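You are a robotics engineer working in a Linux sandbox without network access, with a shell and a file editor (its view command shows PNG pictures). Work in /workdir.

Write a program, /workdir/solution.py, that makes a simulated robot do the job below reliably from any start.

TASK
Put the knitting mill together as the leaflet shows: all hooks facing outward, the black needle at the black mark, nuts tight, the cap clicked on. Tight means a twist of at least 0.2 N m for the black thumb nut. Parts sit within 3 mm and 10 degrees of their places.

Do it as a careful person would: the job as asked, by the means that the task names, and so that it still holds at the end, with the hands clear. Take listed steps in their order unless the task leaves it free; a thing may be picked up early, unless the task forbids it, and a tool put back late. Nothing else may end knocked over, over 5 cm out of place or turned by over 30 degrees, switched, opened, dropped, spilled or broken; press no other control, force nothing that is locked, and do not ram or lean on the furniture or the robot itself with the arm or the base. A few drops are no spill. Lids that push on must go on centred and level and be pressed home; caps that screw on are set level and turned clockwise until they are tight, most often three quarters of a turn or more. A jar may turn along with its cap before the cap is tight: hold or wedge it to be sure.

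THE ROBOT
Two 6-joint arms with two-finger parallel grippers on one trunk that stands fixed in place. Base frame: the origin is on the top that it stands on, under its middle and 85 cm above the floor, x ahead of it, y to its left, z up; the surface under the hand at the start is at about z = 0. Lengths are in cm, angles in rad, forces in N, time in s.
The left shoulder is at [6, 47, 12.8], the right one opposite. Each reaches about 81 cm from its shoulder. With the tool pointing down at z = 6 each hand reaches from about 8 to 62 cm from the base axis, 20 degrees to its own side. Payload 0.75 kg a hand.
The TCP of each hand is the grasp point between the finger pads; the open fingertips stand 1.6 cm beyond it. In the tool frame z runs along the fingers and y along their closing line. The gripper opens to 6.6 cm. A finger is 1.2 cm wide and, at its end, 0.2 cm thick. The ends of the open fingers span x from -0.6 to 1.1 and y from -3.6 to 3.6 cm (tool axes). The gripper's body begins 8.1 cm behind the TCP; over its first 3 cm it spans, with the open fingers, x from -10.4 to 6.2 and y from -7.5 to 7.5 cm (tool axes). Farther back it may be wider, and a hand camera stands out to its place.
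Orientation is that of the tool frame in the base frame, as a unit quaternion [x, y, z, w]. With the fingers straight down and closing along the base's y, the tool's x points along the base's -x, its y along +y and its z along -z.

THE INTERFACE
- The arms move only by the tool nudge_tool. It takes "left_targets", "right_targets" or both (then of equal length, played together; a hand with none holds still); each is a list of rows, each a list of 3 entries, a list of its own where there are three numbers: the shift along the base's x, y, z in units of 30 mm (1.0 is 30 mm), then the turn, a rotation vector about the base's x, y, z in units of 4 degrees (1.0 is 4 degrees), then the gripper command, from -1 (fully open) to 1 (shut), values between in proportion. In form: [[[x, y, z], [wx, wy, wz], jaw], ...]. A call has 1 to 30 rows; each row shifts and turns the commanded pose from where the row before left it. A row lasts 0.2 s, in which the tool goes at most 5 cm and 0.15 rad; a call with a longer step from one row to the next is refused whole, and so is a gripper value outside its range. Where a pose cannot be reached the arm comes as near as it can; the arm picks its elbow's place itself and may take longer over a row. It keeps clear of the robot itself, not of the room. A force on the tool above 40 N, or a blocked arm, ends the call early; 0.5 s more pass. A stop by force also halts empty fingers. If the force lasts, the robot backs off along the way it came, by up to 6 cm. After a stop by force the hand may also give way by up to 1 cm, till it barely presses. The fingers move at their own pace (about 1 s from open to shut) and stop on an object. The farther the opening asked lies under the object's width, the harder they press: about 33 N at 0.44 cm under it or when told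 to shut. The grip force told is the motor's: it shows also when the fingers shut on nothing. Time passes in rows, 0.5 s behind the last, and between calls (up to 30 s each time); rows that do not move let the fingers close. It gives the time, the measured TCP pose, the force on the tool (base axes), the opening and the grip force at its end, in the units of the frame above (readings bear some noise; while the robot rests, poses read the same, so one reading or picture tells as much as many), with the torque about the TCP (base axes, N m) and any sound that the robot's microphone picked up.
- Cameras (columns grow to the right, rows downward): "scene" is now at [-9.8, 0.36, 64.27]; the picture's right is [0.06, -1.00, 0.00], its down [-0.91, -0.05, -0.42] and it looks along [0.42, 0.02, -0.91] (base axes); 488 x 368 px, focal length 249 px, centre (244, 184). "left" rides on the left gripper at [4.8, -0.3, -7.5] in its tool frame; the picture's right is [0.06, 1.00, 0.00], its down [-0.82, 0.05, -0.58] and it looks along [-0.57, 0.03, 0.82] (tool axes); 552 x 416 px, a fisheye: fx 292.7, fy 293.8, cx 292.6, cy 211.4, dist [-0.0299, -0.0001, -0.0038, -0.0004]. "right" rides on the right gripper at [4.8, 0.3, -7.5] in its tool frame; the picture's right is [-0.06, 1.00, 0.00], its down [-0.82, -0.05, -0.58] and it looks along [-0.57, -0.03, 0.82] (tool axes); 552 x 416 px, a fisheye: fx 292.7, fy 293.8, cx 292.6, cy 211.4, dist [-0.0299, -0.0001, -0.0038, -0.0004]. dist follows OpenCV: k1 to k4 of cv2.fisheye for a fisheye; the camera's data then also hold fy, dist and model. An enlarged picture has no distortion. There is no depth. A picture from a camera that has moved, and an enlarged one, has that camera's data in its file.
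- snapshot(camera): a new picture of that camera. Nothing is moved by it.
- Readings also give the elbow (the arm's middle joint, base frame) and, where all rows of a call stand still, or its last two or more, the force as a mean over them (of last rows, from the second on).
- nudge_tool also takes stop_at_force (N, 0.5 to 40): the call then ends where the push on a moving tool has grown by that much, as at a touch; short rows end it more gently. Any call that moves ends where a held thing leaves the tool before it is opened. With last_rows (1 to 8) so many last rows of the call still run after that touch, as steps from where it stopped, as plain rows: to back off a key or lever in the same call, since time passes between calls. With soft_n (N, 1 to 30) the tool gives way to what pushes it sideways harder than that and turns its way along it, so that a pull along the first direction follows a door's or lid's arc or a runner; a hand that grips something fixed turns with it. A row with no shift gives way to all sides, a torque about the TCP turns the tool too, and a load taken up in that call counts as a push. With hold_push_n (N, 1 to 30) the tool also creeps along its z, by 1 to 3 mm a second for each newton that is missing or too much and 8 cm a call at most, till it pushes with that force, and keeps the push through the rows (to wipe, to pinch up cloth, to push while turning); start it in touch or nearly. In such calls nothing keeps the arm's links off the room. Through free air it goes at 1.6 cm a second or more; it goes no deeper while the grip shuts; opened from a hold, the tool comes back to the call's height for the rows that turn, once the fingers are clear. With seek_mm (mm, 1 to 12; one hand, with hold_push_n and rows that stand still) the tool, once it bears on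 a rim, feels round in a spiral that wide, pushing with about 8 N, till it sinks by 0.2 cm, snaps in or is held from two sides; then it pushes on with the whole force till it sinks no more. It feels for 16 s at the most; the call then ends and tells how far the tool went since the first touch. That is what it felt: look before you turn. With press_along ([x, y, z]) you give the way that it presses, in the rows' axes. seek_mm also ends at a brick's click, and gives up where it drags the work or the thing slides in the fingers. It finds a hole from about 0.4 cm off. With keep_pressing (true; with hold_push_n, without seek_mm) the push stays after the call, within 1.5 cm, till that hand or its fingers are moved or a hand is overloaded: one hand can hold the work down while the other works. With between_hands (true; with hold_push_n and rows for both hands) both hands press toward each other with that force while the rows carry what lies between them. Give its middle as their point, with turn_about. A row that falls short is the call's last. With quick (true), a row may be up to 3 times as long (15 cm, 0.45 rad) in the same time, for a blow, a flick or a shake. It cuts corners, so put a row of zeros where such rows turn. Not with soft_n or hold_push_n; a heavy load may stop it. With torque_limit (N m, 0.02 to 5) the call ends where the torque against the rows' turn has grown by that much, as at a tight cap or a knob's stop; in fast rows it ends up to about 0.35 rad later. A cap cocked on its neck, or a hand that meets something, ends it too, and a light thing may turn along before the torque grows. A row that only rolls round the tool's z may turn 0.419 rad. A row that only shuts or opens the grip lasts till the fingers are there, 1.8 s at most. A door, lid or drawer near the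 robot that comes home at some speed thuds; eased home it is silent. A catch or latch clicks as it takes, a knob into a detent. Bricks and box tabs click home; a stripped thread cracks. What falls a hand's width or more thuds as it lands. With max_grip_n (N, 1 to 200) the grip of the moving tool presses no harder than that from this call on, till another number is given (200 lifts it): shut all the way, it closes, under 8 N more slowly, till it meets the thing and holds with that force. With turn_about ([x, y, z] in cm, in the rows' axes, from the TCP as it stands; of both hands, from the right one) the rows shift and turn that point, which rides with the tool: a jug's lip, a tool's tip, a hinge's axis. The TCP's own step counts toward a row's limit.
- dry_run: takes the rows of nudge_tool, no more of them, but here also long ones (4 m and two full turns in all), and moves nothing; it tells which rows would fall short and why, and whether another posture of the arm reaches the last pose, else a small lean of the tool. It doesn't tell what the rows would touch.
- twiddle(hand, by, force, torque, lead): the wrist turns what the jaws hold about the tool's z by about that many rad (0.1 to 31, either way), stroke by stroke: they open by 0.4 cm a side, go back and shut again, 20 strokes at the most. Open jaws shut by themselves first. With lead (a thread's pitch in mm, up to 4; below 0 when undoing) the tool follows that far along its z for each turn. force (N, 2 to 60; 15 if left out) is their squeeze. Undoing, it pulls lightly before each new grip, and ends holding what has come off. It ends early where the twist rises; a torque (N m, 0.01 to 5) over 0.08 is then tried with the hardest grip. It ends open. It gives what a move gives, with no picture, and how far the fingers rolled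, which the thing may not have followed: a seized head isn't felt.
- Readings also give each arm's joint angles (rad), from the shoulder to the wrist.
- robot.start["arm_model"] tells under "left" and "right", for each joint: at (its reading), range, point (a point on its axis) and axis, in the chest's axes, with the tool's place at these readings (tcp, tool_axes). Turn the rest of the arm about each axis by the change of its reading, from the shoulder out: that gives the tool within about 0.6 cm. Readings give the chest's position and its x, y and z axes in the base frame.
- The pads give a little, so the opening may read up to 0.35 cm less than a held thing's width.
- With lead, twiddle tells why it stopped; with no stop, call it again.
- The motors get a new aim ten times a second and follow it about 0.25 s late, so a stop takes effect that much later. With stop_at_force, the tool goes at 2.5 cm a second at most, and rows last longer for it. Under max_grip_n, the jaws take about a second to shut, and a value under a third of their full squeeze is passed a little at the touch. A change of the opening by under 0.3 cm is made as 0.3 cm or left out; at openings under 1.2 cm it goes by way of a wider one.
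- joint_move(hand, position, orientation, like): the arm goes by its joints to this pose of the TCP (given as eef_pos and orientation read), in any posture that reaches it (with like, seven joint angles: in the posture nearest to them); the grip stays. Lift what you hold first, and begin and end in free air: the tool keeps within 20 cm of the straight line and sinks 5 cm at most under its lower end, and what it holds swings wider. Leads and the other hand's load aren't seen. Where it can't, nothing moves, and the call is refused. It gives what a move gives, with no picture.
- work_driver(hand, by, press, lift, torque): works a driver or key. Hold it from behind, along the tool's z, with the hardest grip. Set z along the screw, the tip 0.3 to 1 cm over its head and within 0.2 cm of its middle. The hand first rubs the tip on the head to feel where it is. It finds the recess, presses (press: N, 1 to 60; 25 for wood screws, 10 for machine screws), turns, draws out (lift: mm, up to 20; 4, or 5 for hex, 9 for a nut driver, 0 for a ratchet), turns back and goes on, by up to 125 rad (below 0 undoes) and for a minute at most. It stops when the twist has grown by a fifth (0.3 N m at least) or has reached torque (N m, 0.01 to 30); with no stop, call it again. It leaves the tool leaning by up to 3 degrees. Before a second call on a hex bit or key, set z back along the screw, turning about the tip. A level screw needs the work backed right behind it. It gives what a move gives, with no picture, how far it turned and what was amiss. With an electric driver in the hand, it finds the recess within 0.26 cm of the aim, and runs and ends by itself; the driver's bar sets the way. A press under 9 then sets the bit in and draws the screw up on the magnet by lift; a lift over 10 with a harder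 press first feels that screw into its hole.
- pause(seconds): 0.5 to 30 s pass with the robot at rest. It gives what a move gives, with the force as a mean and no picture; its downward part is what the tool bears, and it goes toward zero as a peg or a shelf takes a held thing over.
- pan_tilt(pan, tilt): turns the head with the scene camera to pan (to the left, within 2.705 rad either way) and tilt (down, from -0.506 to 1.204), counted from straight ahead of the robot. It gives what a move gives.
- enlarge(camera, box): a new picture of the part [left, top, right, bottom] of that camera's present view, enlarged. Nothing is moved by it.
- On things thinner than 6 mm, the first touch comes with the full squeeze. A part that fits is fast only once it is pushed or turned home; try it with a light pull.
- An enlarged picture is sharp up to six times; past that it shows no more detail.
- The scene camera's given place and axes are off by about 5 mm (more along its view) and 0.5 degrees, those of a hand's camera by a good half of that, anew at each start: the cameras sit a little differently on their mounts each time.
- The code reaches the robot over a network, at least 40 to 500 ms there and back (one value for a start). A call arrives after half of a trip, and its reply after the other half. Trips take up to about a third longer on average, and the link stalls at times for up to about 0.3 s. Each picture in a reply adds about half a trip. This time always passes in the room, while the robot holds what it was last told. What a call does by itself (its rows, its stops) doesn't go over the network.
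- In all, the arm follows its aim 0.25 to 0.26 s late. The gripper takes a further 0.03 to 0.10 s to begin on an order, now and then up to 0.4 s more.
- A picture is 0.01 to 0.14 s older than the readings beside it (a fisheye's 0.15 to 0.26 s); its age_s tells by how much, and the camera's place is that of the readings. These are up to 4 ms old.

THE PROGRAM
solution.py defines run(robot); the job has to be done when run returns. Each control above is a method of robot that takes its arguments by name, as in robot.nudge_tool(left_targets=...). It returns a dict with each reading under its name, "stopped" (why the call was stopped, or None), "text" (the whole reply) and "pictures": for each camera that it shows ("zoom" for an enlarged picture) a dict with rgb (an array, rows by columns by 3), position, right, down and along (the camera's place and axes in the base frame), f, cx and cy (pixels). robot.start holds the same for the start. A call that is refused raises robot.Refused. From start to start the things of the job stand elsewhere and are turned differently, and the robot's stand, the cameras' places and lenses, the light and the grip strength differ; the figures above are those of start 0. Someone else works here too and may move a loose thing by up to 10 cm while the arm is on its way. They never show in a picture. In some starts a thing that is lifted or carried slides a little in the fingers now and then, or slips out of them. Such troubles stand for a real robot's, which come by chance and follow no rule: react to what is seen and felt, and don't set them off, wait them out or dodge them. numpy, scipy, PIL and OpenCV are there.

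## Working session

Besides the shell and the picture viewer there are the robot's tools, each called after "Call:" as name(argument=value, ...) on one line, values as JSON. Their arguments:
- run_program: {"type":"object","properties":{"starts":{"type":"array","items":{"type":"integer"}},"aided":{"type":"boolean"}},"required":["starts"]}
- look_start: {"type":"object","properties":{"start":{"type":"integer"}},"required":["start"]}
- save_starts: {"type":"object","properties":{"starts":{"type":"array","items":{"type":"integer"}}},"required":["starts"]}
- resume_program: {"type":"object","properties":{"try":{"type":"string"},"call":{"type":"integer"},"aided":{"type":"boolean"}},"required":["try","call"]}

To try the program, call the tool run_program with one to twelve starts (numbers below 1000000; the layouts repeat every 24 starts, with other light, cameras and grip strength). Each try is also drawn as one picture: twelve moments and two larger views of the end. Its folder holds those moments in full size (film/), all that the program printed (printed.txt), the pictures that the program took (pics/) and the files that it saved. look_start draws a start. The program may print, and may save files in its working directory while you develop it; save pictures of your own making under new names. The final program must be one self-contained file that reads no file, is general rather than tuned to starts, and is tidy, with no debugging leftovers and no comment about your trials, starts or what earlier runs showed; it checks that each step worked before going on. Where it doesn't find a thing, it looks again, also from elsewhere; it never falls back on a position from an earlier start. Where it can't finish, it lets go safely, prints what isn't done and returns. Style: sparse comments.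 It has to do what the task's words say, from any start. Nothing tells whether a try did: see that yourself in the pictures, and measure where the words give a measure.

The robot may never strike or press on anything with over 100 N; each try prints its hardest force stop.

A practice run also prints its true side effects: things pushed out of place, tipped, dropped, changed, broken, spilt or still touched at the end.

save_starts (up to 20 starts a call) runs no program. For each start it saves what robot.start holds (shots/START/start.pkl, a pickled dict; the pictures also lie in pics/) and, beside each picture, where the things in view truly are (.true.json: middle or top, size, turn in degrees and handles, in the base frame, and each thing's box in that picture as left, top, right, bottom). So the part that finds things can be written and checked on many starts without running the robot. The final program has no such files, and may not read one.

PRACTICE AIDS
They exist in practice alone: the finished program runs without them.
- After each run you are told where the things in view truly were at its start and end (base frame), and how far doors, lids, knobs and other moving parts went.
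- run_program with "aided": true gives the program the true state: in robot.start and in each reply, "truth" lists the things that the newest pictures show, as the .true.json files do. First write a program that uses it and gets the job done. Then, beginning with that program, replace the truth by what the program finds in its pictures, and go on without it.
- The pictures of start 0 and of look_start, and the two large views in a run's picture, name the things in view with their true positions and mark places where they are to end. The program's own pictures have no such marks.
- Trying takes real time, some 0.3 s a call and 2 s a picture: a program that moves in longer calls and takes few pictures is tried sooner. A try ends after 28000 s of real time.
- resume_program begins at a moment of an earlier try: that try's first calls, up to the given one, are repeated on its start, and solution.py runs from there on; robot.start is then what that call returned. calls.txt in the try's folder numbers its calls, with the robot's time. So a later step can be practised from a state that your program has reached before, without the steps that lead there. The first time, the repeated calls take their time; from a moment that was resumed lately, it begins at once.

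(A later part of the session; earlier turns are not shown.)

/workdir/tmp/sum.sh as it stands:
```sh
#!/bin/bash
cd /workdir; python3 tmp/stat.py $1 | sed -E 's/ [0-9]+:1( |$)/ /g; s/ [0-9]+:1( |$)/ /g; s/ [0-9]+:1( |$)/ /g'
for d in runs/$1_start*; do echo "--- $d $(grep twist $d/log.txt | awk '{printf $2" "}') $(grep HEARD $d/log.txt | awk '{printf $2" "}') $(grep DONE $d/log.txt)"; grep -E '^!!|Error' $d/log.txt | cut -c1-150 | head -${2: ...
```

Call:
run_program(starts=[1,2,3,4,5,6,7,8,9,10])

```text
start 1: the program ran to its end; ended at 235 s after 127 calls; force stops 0; side effects: mill wheel is still touched; picture: runs/059_start1/film.png
truly, at the start (base frame, cm): yellow gear ring middle [29.7, 35.4, 1.3], turned -26.0 degrees; teal clamp ring middle [24.8, -24.0, 1.4], turned -50.0 degrees; black hook needle middle [11.0, 21.4, 4.5], turned -180.0 degrees; blue hook needle middle [11.0, 17.8, 4.5], turned -180.0 degrees; blue hook needle middle [11.0, 14.2, 4.5], turned -180.0 degrees; blue hook needle middle [11.0, -14.2, 4.5], turned -180.0 degrees; blue hook needle middle [11.0, -17.8, 4.5], turned -180.0 degrees; blue hook needle middle [11.0, -21.4, 4.5], turned -180.0 degrees; blue hook needle middle [11.0, -25.0, 4.5], turned -180.0 degrees; blue hook needle middle [11.0, -28.6, 4.5], turned -180.0 degrees; blue hook needle middle [11.0, -32.2, 4.5], turned -180.0 degrees; blue hook needle middle [11.0, 32.2, 4.5], turned -180.0 degrees; blue hook needle middle [11.0, 28.6, 4.5], turned -180.0 degrees; blue hook needle middle [11.0, 25.0, 4.5], turned -180.0 degrees; white crank wheel middle [10.9, -2.8, 4.2], turned -90.0 degrees; green yarn guide middle [36.3, 14.9, 1.2], turned -28.0 degrees
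truly, at the end (base frame, cm): yellow gear ring middle [24.0, 0.0, 3.0], turned -46.0 degrees; teal clamp ring middle [24.1, 0.0, 4.4], turned 120.0 degrees; black hook needle middle [11.0, 21.4, 4.5], turned 180.0 degrees; blue hook needle middle [11.0, 17.8, 4.5], turned 180.0 degrees; blue hook needle middle [11.0, 14.2, 4.5], turned 180.0 degrees; blue hook needle middle [11.0, -14.2, 4.5], turned 180.0 degrees; blue hook needle middle [11.0, -17.8, 4.5], turned 180.0 degrees; blue hook needle middle [11.0, -21.4, 4.5], turned 180.0 degrees; blue hook needle middle [11.0, -25.0, 4.5], turned 180.0 degrees; blue hook needle middle [11.0, -28.6, 4.5], turned 180.0 degrees; blue hook needle middle [11.0, -32.2, 4.5], turned 180.0 degrees; blue hook needle middle [11.0, 32.2, 4.5], turned 180.0 degrees; blue hook needle middle [11.0, 28.6, 4.5], turned 180.0 degrees; blue hook needle middle [11.0, 25.0, 4.5], turned 180.0 degrees; white crank wheel middle [10.9, -3.0, 5.9], turned -90.0 degrees; green yarn guide middle [36.3, 14.9, 1.2], turned -28.0 degrees
1953, in assemble
    self.work_on(seat)
    ~~~~~~~~~~~~^^^^^^
  File "solution.py", line 1901, in work_on
    down = self.carry(plan)
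  File "solution.py", line 1786, in carry
    piece.T, down = self.insert(plan)
                    ~~~~~~~~~~~^^^^^^
  File "solution.py", line 1731, in insert
    self.travel(arm, over, put(self.held, part.corners), plan.piece)
    ~~~~~~~~~~~^^^^^^^^^^^^^^^^^^^^^^^^^^^^^^^^^^^^^^^^^^^^^^^^^^^^^
  File "solution.py", line 2053, in dropping
    a,b,_=self.route(arm,arm.true(),end,load,but)
    ^^^^^
ValueError: not enough values to unpack (expected 3, got 2)

start 2: the program ran to its end; ended at 237 s after 124 calls; force stops 0; side effects: mill wheel is still touched; picture: runs/059_start2/film.png
truly, at the start (base frame, cm): yellow gear ring middle [27.2, 29.3, 1.6], turned 92.0 degrees; teal clamp ring middle [24.8, -24.0, 1.4], turned -50.0 degrees; black hook needle middle [11.0, 21.4, 4.5], turned 180.0 degrees; blue hook needle middle [11.0, 17.8, 4.5], turned 180.0 degrees; blue hook needle middle [11.0, 14.2, 4.5], turned 180.0 degrees; blue hook needle middle [11.0, -14.2, 4.5], turned 180.0 degrees; blue hook needle middle [11.0, -17.8, 4.5], turned 180.0 degrees; blue hook needle middle [11.0, -21.4, 4.5], turned 180.0 degrees; blue hook needle middle [11.0, -25.0, 4.5], turned 180.0 degrees; blue hook needle middle [11.0, -28.6, 4.5], turned 180.0 degrees; blue hook needle middle [11.0, -32.2, 4.5], turned 180.0 degrees; blue hook needle middle [11.0, 32.2, 4.5], turned 180.0 degrees; blue hook needle middle [11.0, 28.6, 4.5], turned 180.0 degrees; blue hook needle middle [11.0, 25.0, 4.5], turned 180.0 degrees; white crank wheel middle [10.9, -2.8, 4.2], turned -90.0 degrees; green yarn guide middle [28.4, 17.2, 1.5], turned 159.0 degrees
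truly, at the end (base frame, cm): yellow gear ring middle [24.1, 0.1, 3.0], turned 112.0 degrees; teal clamp ring middle [24.0, 0.0, 4.4], turned -60.0 degrees; black hook needle middle [11.0, 21.4, 4.5], turned 180.0 degrees; blue hook needle middle [11.0, 17.8, 4.5], turned 180.0 degrees; blue hook needle middle [11.0, 14.2, 4.5], turned 180.0 degrees; blue hook needle middle [11.0, -14.2, 4.5], turned 180.0 degrees; blue hook needle middle [11.0, -17.8, 4.5], turned 180.0 degrees; blue hook needle middle [11.0, -21.4, 4.5], turned 180.0 degrees; blue hook needle middle [11.0, -25.0, 4.5], turned 180.0 degrees; blue hook needle middle [11.0, -28.6, 4.5], turned 180.0 degrees; blue hook needle middle [11.0, -32.2, 4.5], turned 180.0 degrees; blue hook needle middle [11.0, 32.2, 4.5], turned 180.0 degrees; blue hook needle middle [11.0, 28.6, 4.5], turned 180.0 degrees; blue hook needle middle [11.0, 25.0, 4.5], turned 180.0 degrees; white crank wheel middle [10.9, -2.9, 6.5], turned -90.0 degrees; green yarn guide middle [28.4, 17.2, 1.5], turned 159.0 degrees
1953, in assemble
    self.work_on(seat)
    ~~~~~~~~~~~~^^^^^^
  File "solution.py", line 1901, in work_on
    down = self.carry(plan)
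  File "solution.py", line 1786, in carry
    piece.T, down = self.insert(plan)
                    ~~~~~~~~~~~^^^^^^
  File "solution.py", line 1731, in insert
    self.travel(arm, over, put(self.held, part.corners), plan.piece)
    ~~~~~~~~~~~^^^^^^^^^^^^^^^^^^^^^^^^^^^^^^^^^^^^^^^^^^^^^^^^^^^^^
  File "solution.py", line 2053, in dropping
    a,b,_=self.route(arm,arm.true(),end,load,but)
    ^^^^^
ValueError: not enough values to unpack (expected 3, got 2)

start 3: the program ran to its end; ended at 264 s after 125 calls; force stops 0; side effects: mill wheel is still touched; picture: runs/059_start3/film.png
truly, at the start (base frame, cm): yellow gear ring middle [23.3, 29.5, 1.6], turned 127.0 degrees; teal clamp ring middle [24.8, -24.0, 1.4], turned -50.0 degrees; black hook needle middle [11.0, 21.4, 4.5], turned 180.0 degrees; blue hook needle middle [11.0, 17.8, 4.5], turned 180.0 degrees; blue hook needle middle [11.0, -14.2, 4.5], turned 180.0 degrees; blue hook needle middle [11.0, -17.8, 4.5], turned 180.0 degrees; blue hook needle middle [11.0, -21.4, 4.5], turned 180.0 degrees; blue hook needle middle [11.0, -25.0, 4.5], turned 180.0 degrees; blue hook needle middle [11.0, -28.6, 4.5], turned 180.0 degrees; blue hook needle middle [11.0, -32.2, 4.5], turned 180.0 degrees; blue hook needle middle [11.0, 32.2, 4.5], turned 180.0 degrees; blue hook needle middle [11.0, 28.6, 4.5], turned 180.0 degrees; blue hook needle middle [11.0, 25.0, 4.5], turned 180.0 degrees; white crank wheel middle [10.9, -2.8, 4.2], turned -90.0 degrees; green yarn guide middle [40.2, 20.8, 0.6], turned 92.0 degrees; orange row counter middle [3.3, 13.5, 1.1], turned -36.0 degrees
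truly, at the end (base frame, cm): yellow gear ring middle [24.0, 0.0, 3.0], turned 147.0 degrees; teal clamp ring middle [24.0, 0.0, 4.4], turned -60.0 degrees; black hook needle middle [11.0, 21.4, 4.5], turned -180.0 degrees; blue hook needle middle [11.0, 17.8, 4.5], turned -180.0 degrees; blue hook needle middle [11.0, 14.2, 4.5], turned -180.0 degrees; blue hook needle middle [11.0, -14.2, 4.5], turned -180.0 degrees; blue hook needle middle [11.0, -17.8, 4.5], turned -180.0 degrees; blue hook needle middle [11.0, -21.4, 4.5], turned -180.0 degrees; blue hook needle middle [11.0, -25.0, 4.5], turned -180.0 degrees; blue hook needle middle [11.0, -28.6, 4.5], turned -180.0 degrees; blue hook needle middle [11.0, -32.2, 4.5], turned -180.0 degrees; blue hook needle middle [11.0, 32.2, 4.5], turned -180.0 degrees; blue hook needle middle [11.0, 28.6, 4.5], turned -180.0 degrees; blue hook needle middle [11.0, 25.0, 4.5], turned -180.0 degrees; white crank wheel middle [10.9, -2.9, 6.3], turned -90.0 degrees; green yarn guide middle [40.2, 20.8, 0.6], turned 92.0 degrees
1953, in assemble
    self.work_on(seat)
    ~~~~~~~~~~~~^^^^^^
  File "solution.py", line 1901, in work_on
    down = self.carry(plan)
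  File "solution.py", line 1786, in carry
    piece.T, down = self.insert(plan)
                    ~~~~~~~~~~~^^^^^^
  File "solution.py", line 1731, in insert
    self.travel(arm, over, put(self.held, part.corners), plan.piece)
    ~~~~~~~~~~~^^^^^^^^^^^^^^^^^^^^^^^^^^^^^^^^^^^^^^^^^^^^^^^^^^^^^
  File "solution.py", line 2053, in dropping
    a,b,_=self.route(arm,arm.true(),end,load,but)
    ^^^^^
ValueError: not enough values to unpack (expected 3, got 2)

start 4: the program ran to its end; ended at 244 s after 123 calls; force stops 0; side effects: mill wheel is still touched; picture: runs/059_start4/film.png
truly, at the start (base frame, cm): yellow gear ring middle [31.6, 26.0, 1.6], turned 78.0 degrees; teal clamp ring middle [24.8, -24.0, 1.4], turned -50.0 degrees; black hook needle middle [11.0, 21.4, 4.5], turned 180.0 degrees; blue hook needle middle [11.0, 17.8, 4.5], turned 180.0 degrees; blue hook needle middle [11.0, 14.2, 4.5], turned 180.0 degrees; blue hook needle middle [11.0, -14.2, 4.5], turned 180.0 degrees; blue hook needle middle [11.0, -17.8, 4.5], turned 180.0 degrees; blue hook needle middle [11.0, -21.4, 4.5], turned 180.0 degrees; blue hook needle middle [11.0, -25.0, 4.5], turned 180.0 degrees; blue hook needle middle [11.0, -28.6, 4.5], turned 180.0 degrees; blue hook needle middle [11.0, -32.2, 4.5], turned 180.0 degrees; blue hook needle middle [11.0, 32.2, 4.5], turned 180.0 degrees; blue hook needle middle [11.0, 28.6, 4.5], turned 180.0 degrees; blue hook needle middle [11.0, 25.0, 4.5], turned 180.0 degrees; white crank wheel middle [10.9, -2.8, 4.2], turned -90.0 degrees; green yarn guide middle [21.2, 24.6, 1.5], turned 4.0 degrees
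truly, at the end (base frame, cm): yellow gear ring middle [24.0, 0.1, 3.0], turned -2.0 degrees; teal clamp ring middle [24.0, 0.0, 4.4], turned 120.0 degrees; black hook needle middle [11.0, 21.4, 4.5], turned -180.0 degrees; blue hook needle middle [11.0, 17.8, 4.5], turned -180.0 degrees; blue hook needle middle [11.0, 14.2, 4.5], turned -180.0 degrees; blue hook needle middle [11.1, -14.2, 4.5], turned -180.0 degrees; blue hook needle middle [11.1, -17.8, 4.5], turned -180.0 degrees; blue hook needle middle [11.1, -21.4, 4.5], turned -180.0 degrees; blue hook needle middle [11.1, -25.0, 4.5], turned -180.0 degrees; blue hook needle middle [11.1, -28.6, 4.5], turned -180.0 degrees; blue hook needle middle [11.1, -32.2, 4.5], turned -180.0 degrees; blue hook needle middle [11.0, 32.2, 4.5], turned -180.0 degrees; blue hook needle middle [11.0, 28.6, 4.5], turned -180.0 degrees; blue hook needle middle [11.0, 25.0, 4.5], turned -180.0 degrees; white crank wheel middle [10.8, -2.9, 6.1], turned -90.0 degrees; green yarn guide middle [21.2, 24.6, 1.5], turned 4.0 degrees
1953, in assemble
    self.work_on(seat)
    ~~~~~~~~~~~~^^^^^^
  File "solution.py", line 1901, in work_on
    down = self.carry(plan)
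  File "solution.py", line 1786, in carry
    piece.T, down = self.insert(plan)
                    ~~~~~~~~~~~^^^^^^
  File "solution.py", line 1731, in insert
    self.travel(arm, over, put(self.held, part.corners), plan.piece)
    ~~~~~~~~~~~^^^^^^^^^^^^^^^^^^^^^^^^^^^^^^^^^^^^^^^^^^^^^^^^^^^^^
  File "solution.py", line 2053, in dropping
    a,b,_=self.route(arm,arm.true(),end,load,but)
    ^^^^^
ValueError: not enough values to unpack (expected 3, got 2)

start 5: the program ran to its end; ended at 243 s after 124 calls; force stops 0; side effects: mill wheel is still touched; picture: runs/059_start5/film.png
truly, at the start (base frame, cm): yellow gear ring middle [26.3, 34.4, 1.6], turned 64.0 degrees; teal clamp ring middle [24.8, -24.0, 1.4], turned -50.0 degrees; black hook needle middle [11.0, 21.4, 4.5], turned 180.0 degrees; blue hook needle middle [11.0, 17.8, 4.5], turned 180.0 degrees; blue hook needle middle [11.0, 14.2, 4.5], turned 180.0 degrees; blue hook needle middle [11.0, -14.2, 4.5], turned 180.0 degrees; blue hook needle middle [11.0, -17.8, 4.5], turned 180.0 degrees; blue hook needle middle [11.0, -21.4, 4.5], turned 180.0 degrees; blue hook needle middle [11.0, -25.0, 4.5], turned 180.0 degrees; blue hook needle middle [11.0, -28.6, 4.5], turned 180.0 degrees; blue hook needle middle [11.0, -32.2, 4.5], turned 180.0 degrees; blue hook needle middle [11.0, 32.2, 4.5], turned 180.0 degrees; blue hook needle middle [11.0, 28.6, 4.5], turned 180.0 degrees; blue hook needle middle [11.0, 25.0, 4.5], turned 180.0 degrees; white crank wheel middle [10.9, -2.8, 4.2], turned -90.0 degrees; green yarn guide middle [19.3, 14.8, 1.5], turned -91.0 degrees
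truly, at the end (base frame, cm): yellow gear ring middle [24.0, 0.0, 3.0], turned -15.0 degrees; teal clamp ring middle [24.0, -0.1, 4.4], turned -60.0 degrees; black hook needle middle [11.0, 21.4, 4.5], turned 180.0 degrees; blue hook needle middle [11.0, 17.8, 4.5], turned 180.0 degrees; blue hook needle middle [11.0, 14.2, 4.5], turned 180.0 degrees; blue hook needle middle [11.0, -14.2, 4.5], turned 180.0 degrees; blue hook needle middle [11.0, -17.8, 4.5], turned 180.0 degrees; blue hook needle middle [11.0, -21.4, 4.5], turned 180.0 degrees; blue hook needle middle [11.0, -25.0, 4.5], turned 180.0 degrees; blue hook needle middle [11.0, -28.6, 4.5], turned 180.0 degrees; blue hook needle middle [11.0, -32.2, 4.5], turned 180.0 degrees; blue hook needle middle [11.0, 32.2, 4.5], turned 180.0 degrees; blue hook needle middle [11.0, 28.6, 4.5], turned 180.0 degrees; blue hook needle middle [11.0, 25.0, 4.5], turned 180.0 degrees; white crank wheel middle [10.9, -3.1, 5.9], turned -90.0 degrees; green yarn guide middle [19.3, 14.8, 1.5], turned -91.0 degrees
1953, in assemble
    self.work_on(seat)
    ~~~~~~~~~~~~^^^^^^
  File "solution.py", line 1901, in work_on
    down = self.carry(plan)
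  File "solution.py", line 1786, in carry
    piece.T, down = self.insert(plan)
                    ~~~~~~~~~~~^^^^^^
  File "solution.py", line 1731, in insert
    self.travel(arm, over, put(self.held, part.corners), plan.piece)
    ~~~~~~~~~~~^^^^^^^^^^^^^^^^^^^^^^^^^^^^^^^^^^^^^^^^^^^^^^^^^^^^^
  File "solution.py", line 2053, in dropping
    a,b,_=self.route(arm,arm.true(),end,load,but)
    ^^^^^
ValueError: not enough values to unpack (expected 3, got 2)

start 6: the program ran to its end; ended at 299 s after 127 calls; force stops 0; side effects: mill wheel is still touched; picture: runs/059_start6/film.png
truly, at the start (base frame, cm): yellow gear ring middle [25.3, 36.7, 1.3], turned -172.0 degrees; teal clamp ring middle [24.8, -24.0, 1.4], turned -50.0 degrees; blue hook needle middle [11.0, -17.8, 4.5], turned 180.0 degrees; blue hook needle middle [11.0, -21.4, 4.5], turned 180.0 degrees; blue hook needle middle [11.0, -25.0, 4.5], turned 180.0 degrees; blue hook needle middle [11.0, -28.6, 4.5], turned 180.0 degrees; blue hook needle middle [11.0, -32.2, 4.5], turned 180.0 degrees; blue hook needle middle [11.0, 32.2, 4.5], turned 180.0 degrees; white crank wheel middle [10.9, -2.8, 4.2], turned -90.0 degrees; green yarn guide middle [35.4, 23.9, 1.2], turned -68.0 degrees; orange row counter middle [2.6, 29.2, 1.1], turned 81.0 degrees; black thumb nut middle [11.1, 9.2, 1.7], turned -90.0 degrees; black thumb nut middle [11.1, 4.0, 1.7], turned -90.0 degrees; eyelet press lever middle [39.5, -48.0, 29.9], turned to -0.0 degrees (shut 0.0, open 50.0); eyelet press ram middle [42.0, -48.0, 10.9], slid to 0.0 (shut 0.0, open 2.2); ball of yarn middle [33.0, 58.0, 3.0], turned 90.0 degrees
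truly, at the end (base frame, cm): yellow gear ring middle [24.0, 0.0, 3.0], turned 87.0 degrees; teal clamp ring middle [24.1, 0.1, 4.4], turned -60.0 degrees; black hook needle middle [11.0, 21.4, 4.5], turned -180.0 degrees; blue hook needle middle [11.0, 17.8, 4.5], turned -180.0 degrees; blue hook needle middle [11.0, 14.2, 4.5], turned -180.0 degrees; blue hook needle middle [11.0, -14.2, 4.5], turned -180.0 degrees; blue hook needle middle [11.0, -17.8, 4.5], turned -180.0 degrees; blue hook needle middle [11.0, -21.4, 4.5], turned -180.0 degrees; blue hook needle middle [11.0, -25.0, 4.5], turned -180.0 degrees; blue hook needle middle [11.0, -28.6, 4.5], turned -180.0 degrees; blue hook needle middle [11.0, -32.2, 4.5], turned -180.0 degrees; blue hook needle middle [11.0, 32.2, 4.5], turned -180.0 degrees; blue hook needle middle [11.0, 28.6, 4.5], turned -180.0 degrees; blue hook needle middle [11.0, 25.0, 4.5], turned -180.0 degrees; white crank wheel middle [10.9, -2.8, 6.6], turned -90.0 degrees; green yarn guide middle [35.4, 23.9, 1.2], turned -68.0 degrees
truly, parts that move: eyelet press lever turns from 0 (shut) to 50 (open) degrees: -0 at the start, -0 to -0 on the way, -0 at the end; eyelet press ram slides from 0 (shut) to 22 (open) mm: 0 at the start, 0 to 0 on the way, 0 at the end
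1953, in assemble
    self.work_on(seat)
    ~~~~~~~~~~~~^^^^^^
  File "solution.py", line 1901, in work_on
    down = self.carry(plan)
  File "solution.py", line 1786, in carry
    piece.T, down = self.insert(plan)
                    ~~~~~~~~~~~^^^^^^
  File "solution.py", line 1731, in insert
    self.travel(arm, over, put(self.held, part.corners), plan.piece)
    ~~~~~~~~~~~^^^^^^^^^^^^^^^^^^^^^^^^^^^^^^^^^^^^^^^^^^^^^^^^^^^^^
  File "solution.py", line 2053, in dropping
    a,b,_=self.route(arm,arm.true(),end,load,but)
    ^^^^^
ValueError: not enough values to unpack (expected 3, got 2)

start 7: the program ran to its end; ended at 258 s after 126 calls; force stops 0; side effects: mill wheel is still touched; picture: runs/059_start7/film.png
truly, at the start (base frame, cm): yellow gear ring middle [22.8, 37.4, 1.3], turned 39.0 degrees; teal clamp ring middle [24.8, -24.0, 1.4], turned -50.0 degrees; black hook needle middle [11.1, 21.4, 4.5], turned 180.0 degrees; blue hook needle middle [11.0, 17.8, 4.5], turned 180.0 degrees; blue hook needle middle [11.0, 14.2, 4.5], turned 180.0 degrees; blue hook needle middle [11.0, -14.2, 4.5], turned 180.0 degrees; blue hook needle middle [11.0, -17.8, 4.5], turned 180.0 degrees; blue hook needle middle [11.0, -21.4, 4.5], turned 180.0 degrees; blue hook needle middle [11.0, -25.0, 4.5], turned 180.0 degrees; blue hook needle middle [11.0, -28.6, 4.5], turned 180.0 degrees; blue hook needle middle [11.0, -32.2, 4.5], turned 180.0 degrees; blue hook needle middle [11.1, 32.2, 4.5], turned 180.0 degrees; blue hook needle middle [11.1, 28.6, 4.5], turned 180.0 degrees; blue hook needle middle [11.1, 25.0, 4.5], turned 180.0 degrees; white crank wheel middle [10.9, -2.8, 4.2], turned -90.0 degrees; green yarn guide middle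 [24.6, 15.3, 1.5], turned -111.0 degrees
truly, at the end (base frame, cm): yellow gear ring middle [24.0, -0.1, 3.0], turned -41.0 degrees; teal clamp ring middle [24.0, -0.1, 4.4], turned -60.0 degrees; black hook needle middle [11.1, 21.4, 4.5], turned 180.0 degrees; blue hook needle middle [11.1, 17.8, 4.5], turned 180.0 degrees; blue hook needle middle [11.1, 14.2, 4.5], turned 180.0 degrees; blue hook needle middle [11.1, -14.2, 4.5], turned 180.0 degrees; blue hook needle middle [11.1, -17.8, 4.5], turned 180.0 degrees; blue hook needle middle [11.1, -21.4, 4.5], turned 180.0 degrees; blue hook needle middle [11.1, -25.0, 4.5], turned 180.0 degrees; blue hook needle middle [11.1, -28.6, 4.5], turned 180.0 degrees; blue hook needle middle [11.1, -32.2, 4.5], turned 180.0 degrees; blue hook needle middle [11.1, 32.2, 4.5], turned 180.0 degrees; blue hook needle middle [11.1, 28.6, 4.5], turned 180.0 degrees; blue hook needle middle [11.1, 25.0, 4.5], turned 180.0 degrees; white crank wheel middle [10.9, -3.1, 5.7], turned -91.0 degrees; green yarn guide middle [24.6, 15.3, 1.5], turned -111.0 degrees
1953, in assemble
    self.work_on(seat)
    ~~~~~~~~~~~~^^^^^^
  File "solution.py", line 1901, in work_on
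    down = self.carry(plan)
  File "solution.py", line 1786, in carry
    piece.T, down = self.insert(plan)
                    ~~~~~~~~~~~^^^^^^
  File "solution.py", line 1731, in insert
    self.travel(arm, over, put(self.held, part.corners), plan.piece)
    ~~~~~~~~~~~^^^^^^^^^^^^^^^^^^^^^^^^^^^^^^^^^^^^^^^^^^^^^^^^^^^^^
  File "solution.py", line 2053, in dropping
    a,b,_=self.route(arm,arm.true(),end,load,but)
    ^^^^^
ValueError: not enough values to unpack (expected 3, got 2)

start 8: the program ran to its end; ended at 244 s after 126 calls; force stops 0; side effects: mill wheel is still touched; picture: runs/059_start8/film.png
truly, at the start (base frame, cm): yellow gear ring middle [33.0, 32.5, 1.3], turned 67.0 degrees; teal clamp ring middle [24.8, -24.0, 1.4], turned -50.0 degrees; black hook needle middle [11.0, 21.4, 4.5], turned -180.0 degrees; blue hook needle middle [11.0, 17.8, 4.5], turned -180.0 degrees; blue hook needle middle [11.0, 14.2, 4.5], turned -180.0 degrees; blue hook needle middle [11.0, -14.2, 4.5], turned -180.0 degrees; blue hook needle middle [11.0, -17.8, 4.5], turned -180.0 degrees; blue hook needle middle [11.0, -21.4, 4.5], turned -180.0 degrees; blue hook needle middle [11.0, -25.0, 4.5], turned -180.0 degrees; blue hook needle middle [11.0, -28.6, 4.5], turned -180.0 degrees; blue hook needle middle [11.0, -32.2, 4.5], turned -180.0 degrees; blue hook needle middle [11.0, 32.2, 4.5], turned -180.0 degrees; blue hook needle middle [11.0, 28.6, 4.5], turned -180.0 degrees; blue hook needle middle [11.0, 25.0, 4.5], turned -180.0 degrees; white crank wheel middle [10.9, -2.8, 4.2], turned -90.0 degrees; green yarn guide middle [19.2, 17.4, 1.5], turned 124.0 degrees
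truly, at the end (base frame, cm): yellow gear ring middle [24.0, 0.0, 3.0], turned 68.0 degrees; teal clamp ring middle [24.0, 0.0, 4.4], turned -60.0 degrees; black hook needle middle [11.0, 21.4, 4.5], turned 180.0 degrees; blue hook needle middle [11.0, 17.8, 4.5], turned 180.0 degrees; blue hook needle middle [11.0, 14.2, 4.5], turned 180.0 degrees; blue hook needle middle [11.0, -14.2, 4.5], turned 180.0 degrees; blue hook needle middle [11.0, -17.8, 4.5], turned 180.0 degrees; blue hook needle middle [11.0, -21.4, 4.5], turned 180.0 degrees; blue hook needle middle [11.0, -25.0, 4.5], turned 180.0 degrees; blue hook needle middle [11.0, -28.6, 4.5], turned 180.0 degrees; blue hook needle middle [11.0, -32.2, 4.5], turned 180.0 degrees; blue hook needle middle [11.0, 32.2, 4.5], turned 180.0 degrees; blue hook needle middle [11.0, 28.6, 4.5], turned 180.0 degrees; blue hook needle middle [11.0, 25.0, 4.5], turned 180.0 degrees; white crank wheel middle [10.9, -3.0, 6.5], turned -90.0 degrees; green yarn guide middle [19.2, 17.4, 1.5], turned 124.0 degrees
1953, in assemble
    self.work_on(seat)
    ~~~~~~~~~~~~^^^^^^
  File "solution.py", line 1901, in work_on
    down = self.carry(plan)
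  File "solution.py", line 1786, in carry
    piece.T, down = self.insert(plan)
                    ~~~~~~~~~~~^^^^^^
  File "solution.py", line 1731, in insert
    self.travel(arm, over, put(self.held, part.corners), plan.piece)
    ~~~~~~~~~~~^^^^^^^^^^^^^^^^^^^^^^^^^^^^^^^^^^^^^^^^^^^^^^^^^^^^^
  File "solution.py", line 2053, in dropping
    a,b,_=self.route(arm,arm.true(),end,load,but)
    ^^^^^
ValueError: not enough values to unpack (expected 3, got 2)

start 9: the program ran to its end; ended at 255 s after 127 calls; force stops 0; side effects: mill wheel is still touched; picture: runs/059_start9/film.png
truly, at the start (base frame, cm): yellow gear ring middle [24.7, 36.7, 1.3], turned 17.0 degrees; teal clamp ring middle [24.8, -24.0, 1.4], turned -50.0 degrees; black hook needle middle [11.0, 21.4, 4.5], turned 180.0 degrees; blue hook needle middle [11.0, -17.8, 4.5], turned 180.0 degrees; blue hook needle middle [11.0, -21.4, 4.5], turned 180.0 degrees; blue hook needle middle [11.0, -25.0, 4.5], turned 180.0 degrees; blue hook needle middle [11.0, -28.6, 4.5], turned 180.0 degrees; blue hook needle middle [11.0, -32.2, 4.5], turned 180.0 degrees; blue hook needle middle [11.0, 32.2, 4.5], turned 180.0 degrees; blue hook needle middle [11.0, 28.6, 4.5], turned 180.0 degrees; blue hook needle middle [11.0, 25.0, 4.5], turned 180.0 degrees; white crank wheel middle [10.9, -2.8, 4.2], turned -90.0 degrees; green yarn guide middle [27.0, 20.9, 1.5], turned -62.0 degrees; orange row counter middle [1.1, 33.2, 1.1], turned 61.0 degrees; black thumb nut middle [11.1, 9.2, 1.7], turned -90.0 degrees; black thumb nut middle [11.1, 4.0, 1.7], turned -90.0 degrees
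truly, at the end (base frame, cm): yellow gear ring middle [23.9, 0.0, 3.0], turned -63.0 degrees; teal clamp ring middle [24.0, -0.1, 4.4], turned -60.0 degrees; black hook needle middle [11.1, 21.4, 4.5], turned 180.0 degrees; blue hook needle middle [11.1, 17.8, 4.5], turned 180.0 degrees; blue hook needle middle [11.1, 14.2, 4.5], turned 180.0 degrees; blue hook needle middle [11.1, -14.2, 4.5], turned 180.0 degrees; blue hook needle middle [11.0, -17.8, 4.5], turned 180.0 degrees; blue hook needle middle [11.0, -21.4, 4.5], turned 180.0 degrees; blue hook needle middle [11.0, -25.0, 4.5], turned 180.0 degrees; blue hook needle middle [11.0, -28.6, 4.5], turned 180.0 degrees; blue hook needle middle [11.0, -32.2, 4.5], turned 180.0 degrees; blue hook needle middle [11.1, 32.2, 4.5], turned 180.0 degrees; blue hook needle middle [11.1, 28.6, 4.5], turned 180.0 degrees; blue hook needle middle [11.1, 25.0, 4.5], turned 180.0 degrees; white crank wheel middle [10.8, -2.7, 6.6], turned -89.0 degrees; green yarn guide middle [27.0, 20.9, 1.5], turned -62.0 degrees
1953, in assemble
    self.work_on(seat)
    ~~~~~~~~~~~~^^^^^^
  File "solution.py", line 1901, in work_on
    down = self.carry(plan)
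  File "solution.py", line 1786, in carry
    piece.T, down = self.insert(plan)
                    ~~~~~~~~~~~^^^^^^
  File "solution.py", line 1731, in insert
    self.travel(arm, over, put(self.held, part.corners), plan.piece)
    ~~~~~~~~~~~^^^^^^^^^^^^^^^^^^^^^^^^^^^^^^^^^^^^^^^^^^^^^^^^^^^^^
  File "solution.py", line 2053, in dropping
    a,b,_=self.route(arm,arm.true(),end,load,but)
    ^^^^^
ValueError: not enough values to unpack (expected 3, got 2)

start 10: the program ran to its end; ended at 277 s after 127 calls; force stops 0; side effects: mill wheel is still touched; picture: runs/059_start10/film.png
truly, at the start (base frame, cm): yellow gear ring middle [29.9, 29.2, 1.6], turned 166.0 degrees; teal clamp ring middle [24.8, -24.0, 1.4], turned -50.0 degrees; black hook needle middle [11.0, 21.4, 4.5], turned 180.0 degrees; blue hook needle middle [11.0, 17.8, 4.5], turned 180.0 degrees; blue hook needle middle [11.0, 14.2, 4.5], turned 180.0 degrees; blue hook needle middle [11.0, -17.8, 4.5], turned 180.0 degrees; blue hook needle middle [11.0, -21.4, 4.5], turned 180.0 degrees; blue hook needle middle [11.0, -25.0, 4.5], turned 180.0 degrees; blue hook needle middle [11.0, -28.6, 4.5], turned 180.0 degrees; blue hook needle middle [11.0, -32.2, 4.5], turned 180.0 degrees; blue hook needle middle [11.0, 32.2, 4.5], turned 180.0 degrees; blue hook needle middle [11.0, 28.6, 4.5], turned 180.0 degrees; blue hook needle middle [11.0, 25.0, 4.5], turned 180.0 degrees; white crank wheel middle [10.9, -2.8, 4.2], turned -90.0 degrees; green yarn guide middle [35.3, -7.6, 1.2], turned -14.0 degrees; orange row counter middle [2.1, 19.2, 1.1], turned 119.0 degrees
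truly, at the end (base frame, cm): yellow gear ring middle [23.9, 0.1, 3.0], turned 87.0 degrees; teal clamp ring middle [24.1, 0.0, 4.4], turned -60.0 degrees; black hook needle middle [11.0, 21.4, 4.5], turned -180.0 degrees; blue hook needle middle [11.0, 17.8, 4.5], turned -180.0 degrees; blue hook needle middle [11.1, 14.2, 4.5], turned -180.0 degrees; blue hook needle middle [11.1, -14.2, 4.5], turned -180.0 degrees; blue hook needle middle [11.1, -17.8, 4.5], turned -180.0 degrees; blue hook needle middle [11.1, -21.4, 4.5], turned -180.0 degrees; blue hook needle middle [11.1, -25.0, 4.5], turned -180.0 degrees; blue hook needle middle [11.1, -28.6, 4.5], turned -180.0 degrees; blue hook needle middle [11.1, -32.2, 4.5], turned -180.0 degrees; blue hook needle middle [11.0, 32.2, 4.5], turned -180.0 degrees; blue hook needle middle [11.0, 28.6, 4.5], turned -180.0 degrees; blue hook needle middle [11.0, 25.0, 4.5], turned -180.0 degrees; white crank wheel middle [10.9, -2.7, 6.7], turned -91.0 degrees; green yarn guide middle [35.3, -7.6, 1.2], turned -14.0 degrees
1953, in assemble
    self.work_on(seat)
    ~~~~~~~~~~~~^^^^^^
  File "solution.py", line 1901, in work_on
    down = self.carry(plan)
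  File "solution.py", line 1786, in carry
    piece.T, down = self.insert(plan)
                    ~~~~~~~~~~~^^^^^^
  File "solution.py", line 1731, in insert
    self.travel(arm, over, put(self.held, part.corners), plan.piece)
    ~~~~~~~~~~~^^^^^^^^^^^^^^^^^^^^^^^^^^^^^^^^^^^^^^^^^^^^^^^^^^^^^
  File "solution.py", line 2053, in dropping
    a,b,_=self.route(arm,arm.true(),end,load,but)
    ^^^^^
ValueError: not enough values to unpack (expected 3, got 2)
```

```bash
cd /workdir && ls && cat final.sh && cat mk.sh && wc -l src/* && tmp/sum.sh 059 2>/dev/null | tail -40
```

```text
exp
final.sh
mk.sh
pics
runs
shots
solution.py
src
start0
tmp
tools
#!/bin/bash
cd /workdir; cat src/*.py | grep -v '  #D$' | cat -s > tmp/final_raw.py
python3 - <<'P'
import re
s=open('/workdir/tmp/final_raw.py').read()
s=re.sub(r'\n\n(?=(def |class |@functools|# -----))', '\n\n\n', s)
s=re.sub(r'(# -{20,}[^\n]*)\n\n\n', r'\1\n\n', s)
s=re.sub(r'(?m)^( {4}(?:return|self\.| {4})[^\n]*)\n\n(?=[A-Z])', r'\1\n\n\n', s)
open('/workdir/solution.py','w').write(s.rstrip()+'\n')
P
python3 -c "import ast;ast.parse(open('solution.py').read())"; wc -l solution.py; grep -nE 'say\(|keep\(|LAGLOG|checkpoint|#D' solution.py
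#!/bin/bash
cd /workdir; cat src/*.py exp/log.py "$1" > solution.py; python3 -c "import ast;ast.parse(open('solution.py').read())"
   106 src/a_geom.py
   309 src/b_vision.py
   214 src/c_kit.py
   296 src/d_arm.py
   212 src/e_find.py
   266 src/f_bench.py
   129 src/g_plan.py
   447 src/h_work.py
  1979 total
start1 1:0 DROP:0! 16:0
start10 0:0 1:0 DROP:0! 16:0
start2 1:0 DROP:0! 16:0
start3 1:0 DROP:0! 16:0
start4 1:0 DROP:0! 16:0
start5 1:0 DROP:0! 16:0
start6 1:0 DROP:0! 16:0
start7 1:0 DROP:0! 16:0
start8 1:0 DROP:0! 16:0
start9 1:0 DROP:0! 16:0
--- runs/059_start1   
!! dropped t 160.2 call 81 [[], []]
ValueError: not enough values to unpack (expected 3, got 2)
--- runs/059_start10   
!! dropped t 201.9 call 80 [[], []]
ValueError: not enough values to unpack (expected 3, got 2)
--- runs/059_start2   
!! dropped t 159.3 call 76 [[], []]
ValueError: not enough values to unpack (expected 3, got 2)
--- runs/059_start3   
!! dropped t 177.7 call 78 [[], []]
ValueError: not enough values to unpack (expected 3, got 2)
--- runs/059_start4   
!! dropped t 164.3 call 77 [[], []]
ValueError: not enough values to unpack (expected 3, got 2)
--- runs/059_start5   
!! dropped t 168.6 call 78 [[], []]
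ValueError: not enough values to unpack (expected 3, got 2)
--- runs/059_start6   
!! dropped t 199.3 call 78 [[], []]
ValueError: not enough values to unpack (expected 3, got 2)
--- runs/059_start7   
!! dropped t 177.5 call 80 [[], []]
ValueError: not enough values to unpack (expected 3, got 2)
--- runs/059_start8   
!! dropped t 166.0 call 80 [[], []]
ValueError: not enough values to unpack (expected 3, got 2)
--- runs/059_start9   
!! dropped t 170.0 call 77 [[], []]
ValueError: not enough values to unpack (expected 3, got 2)
```

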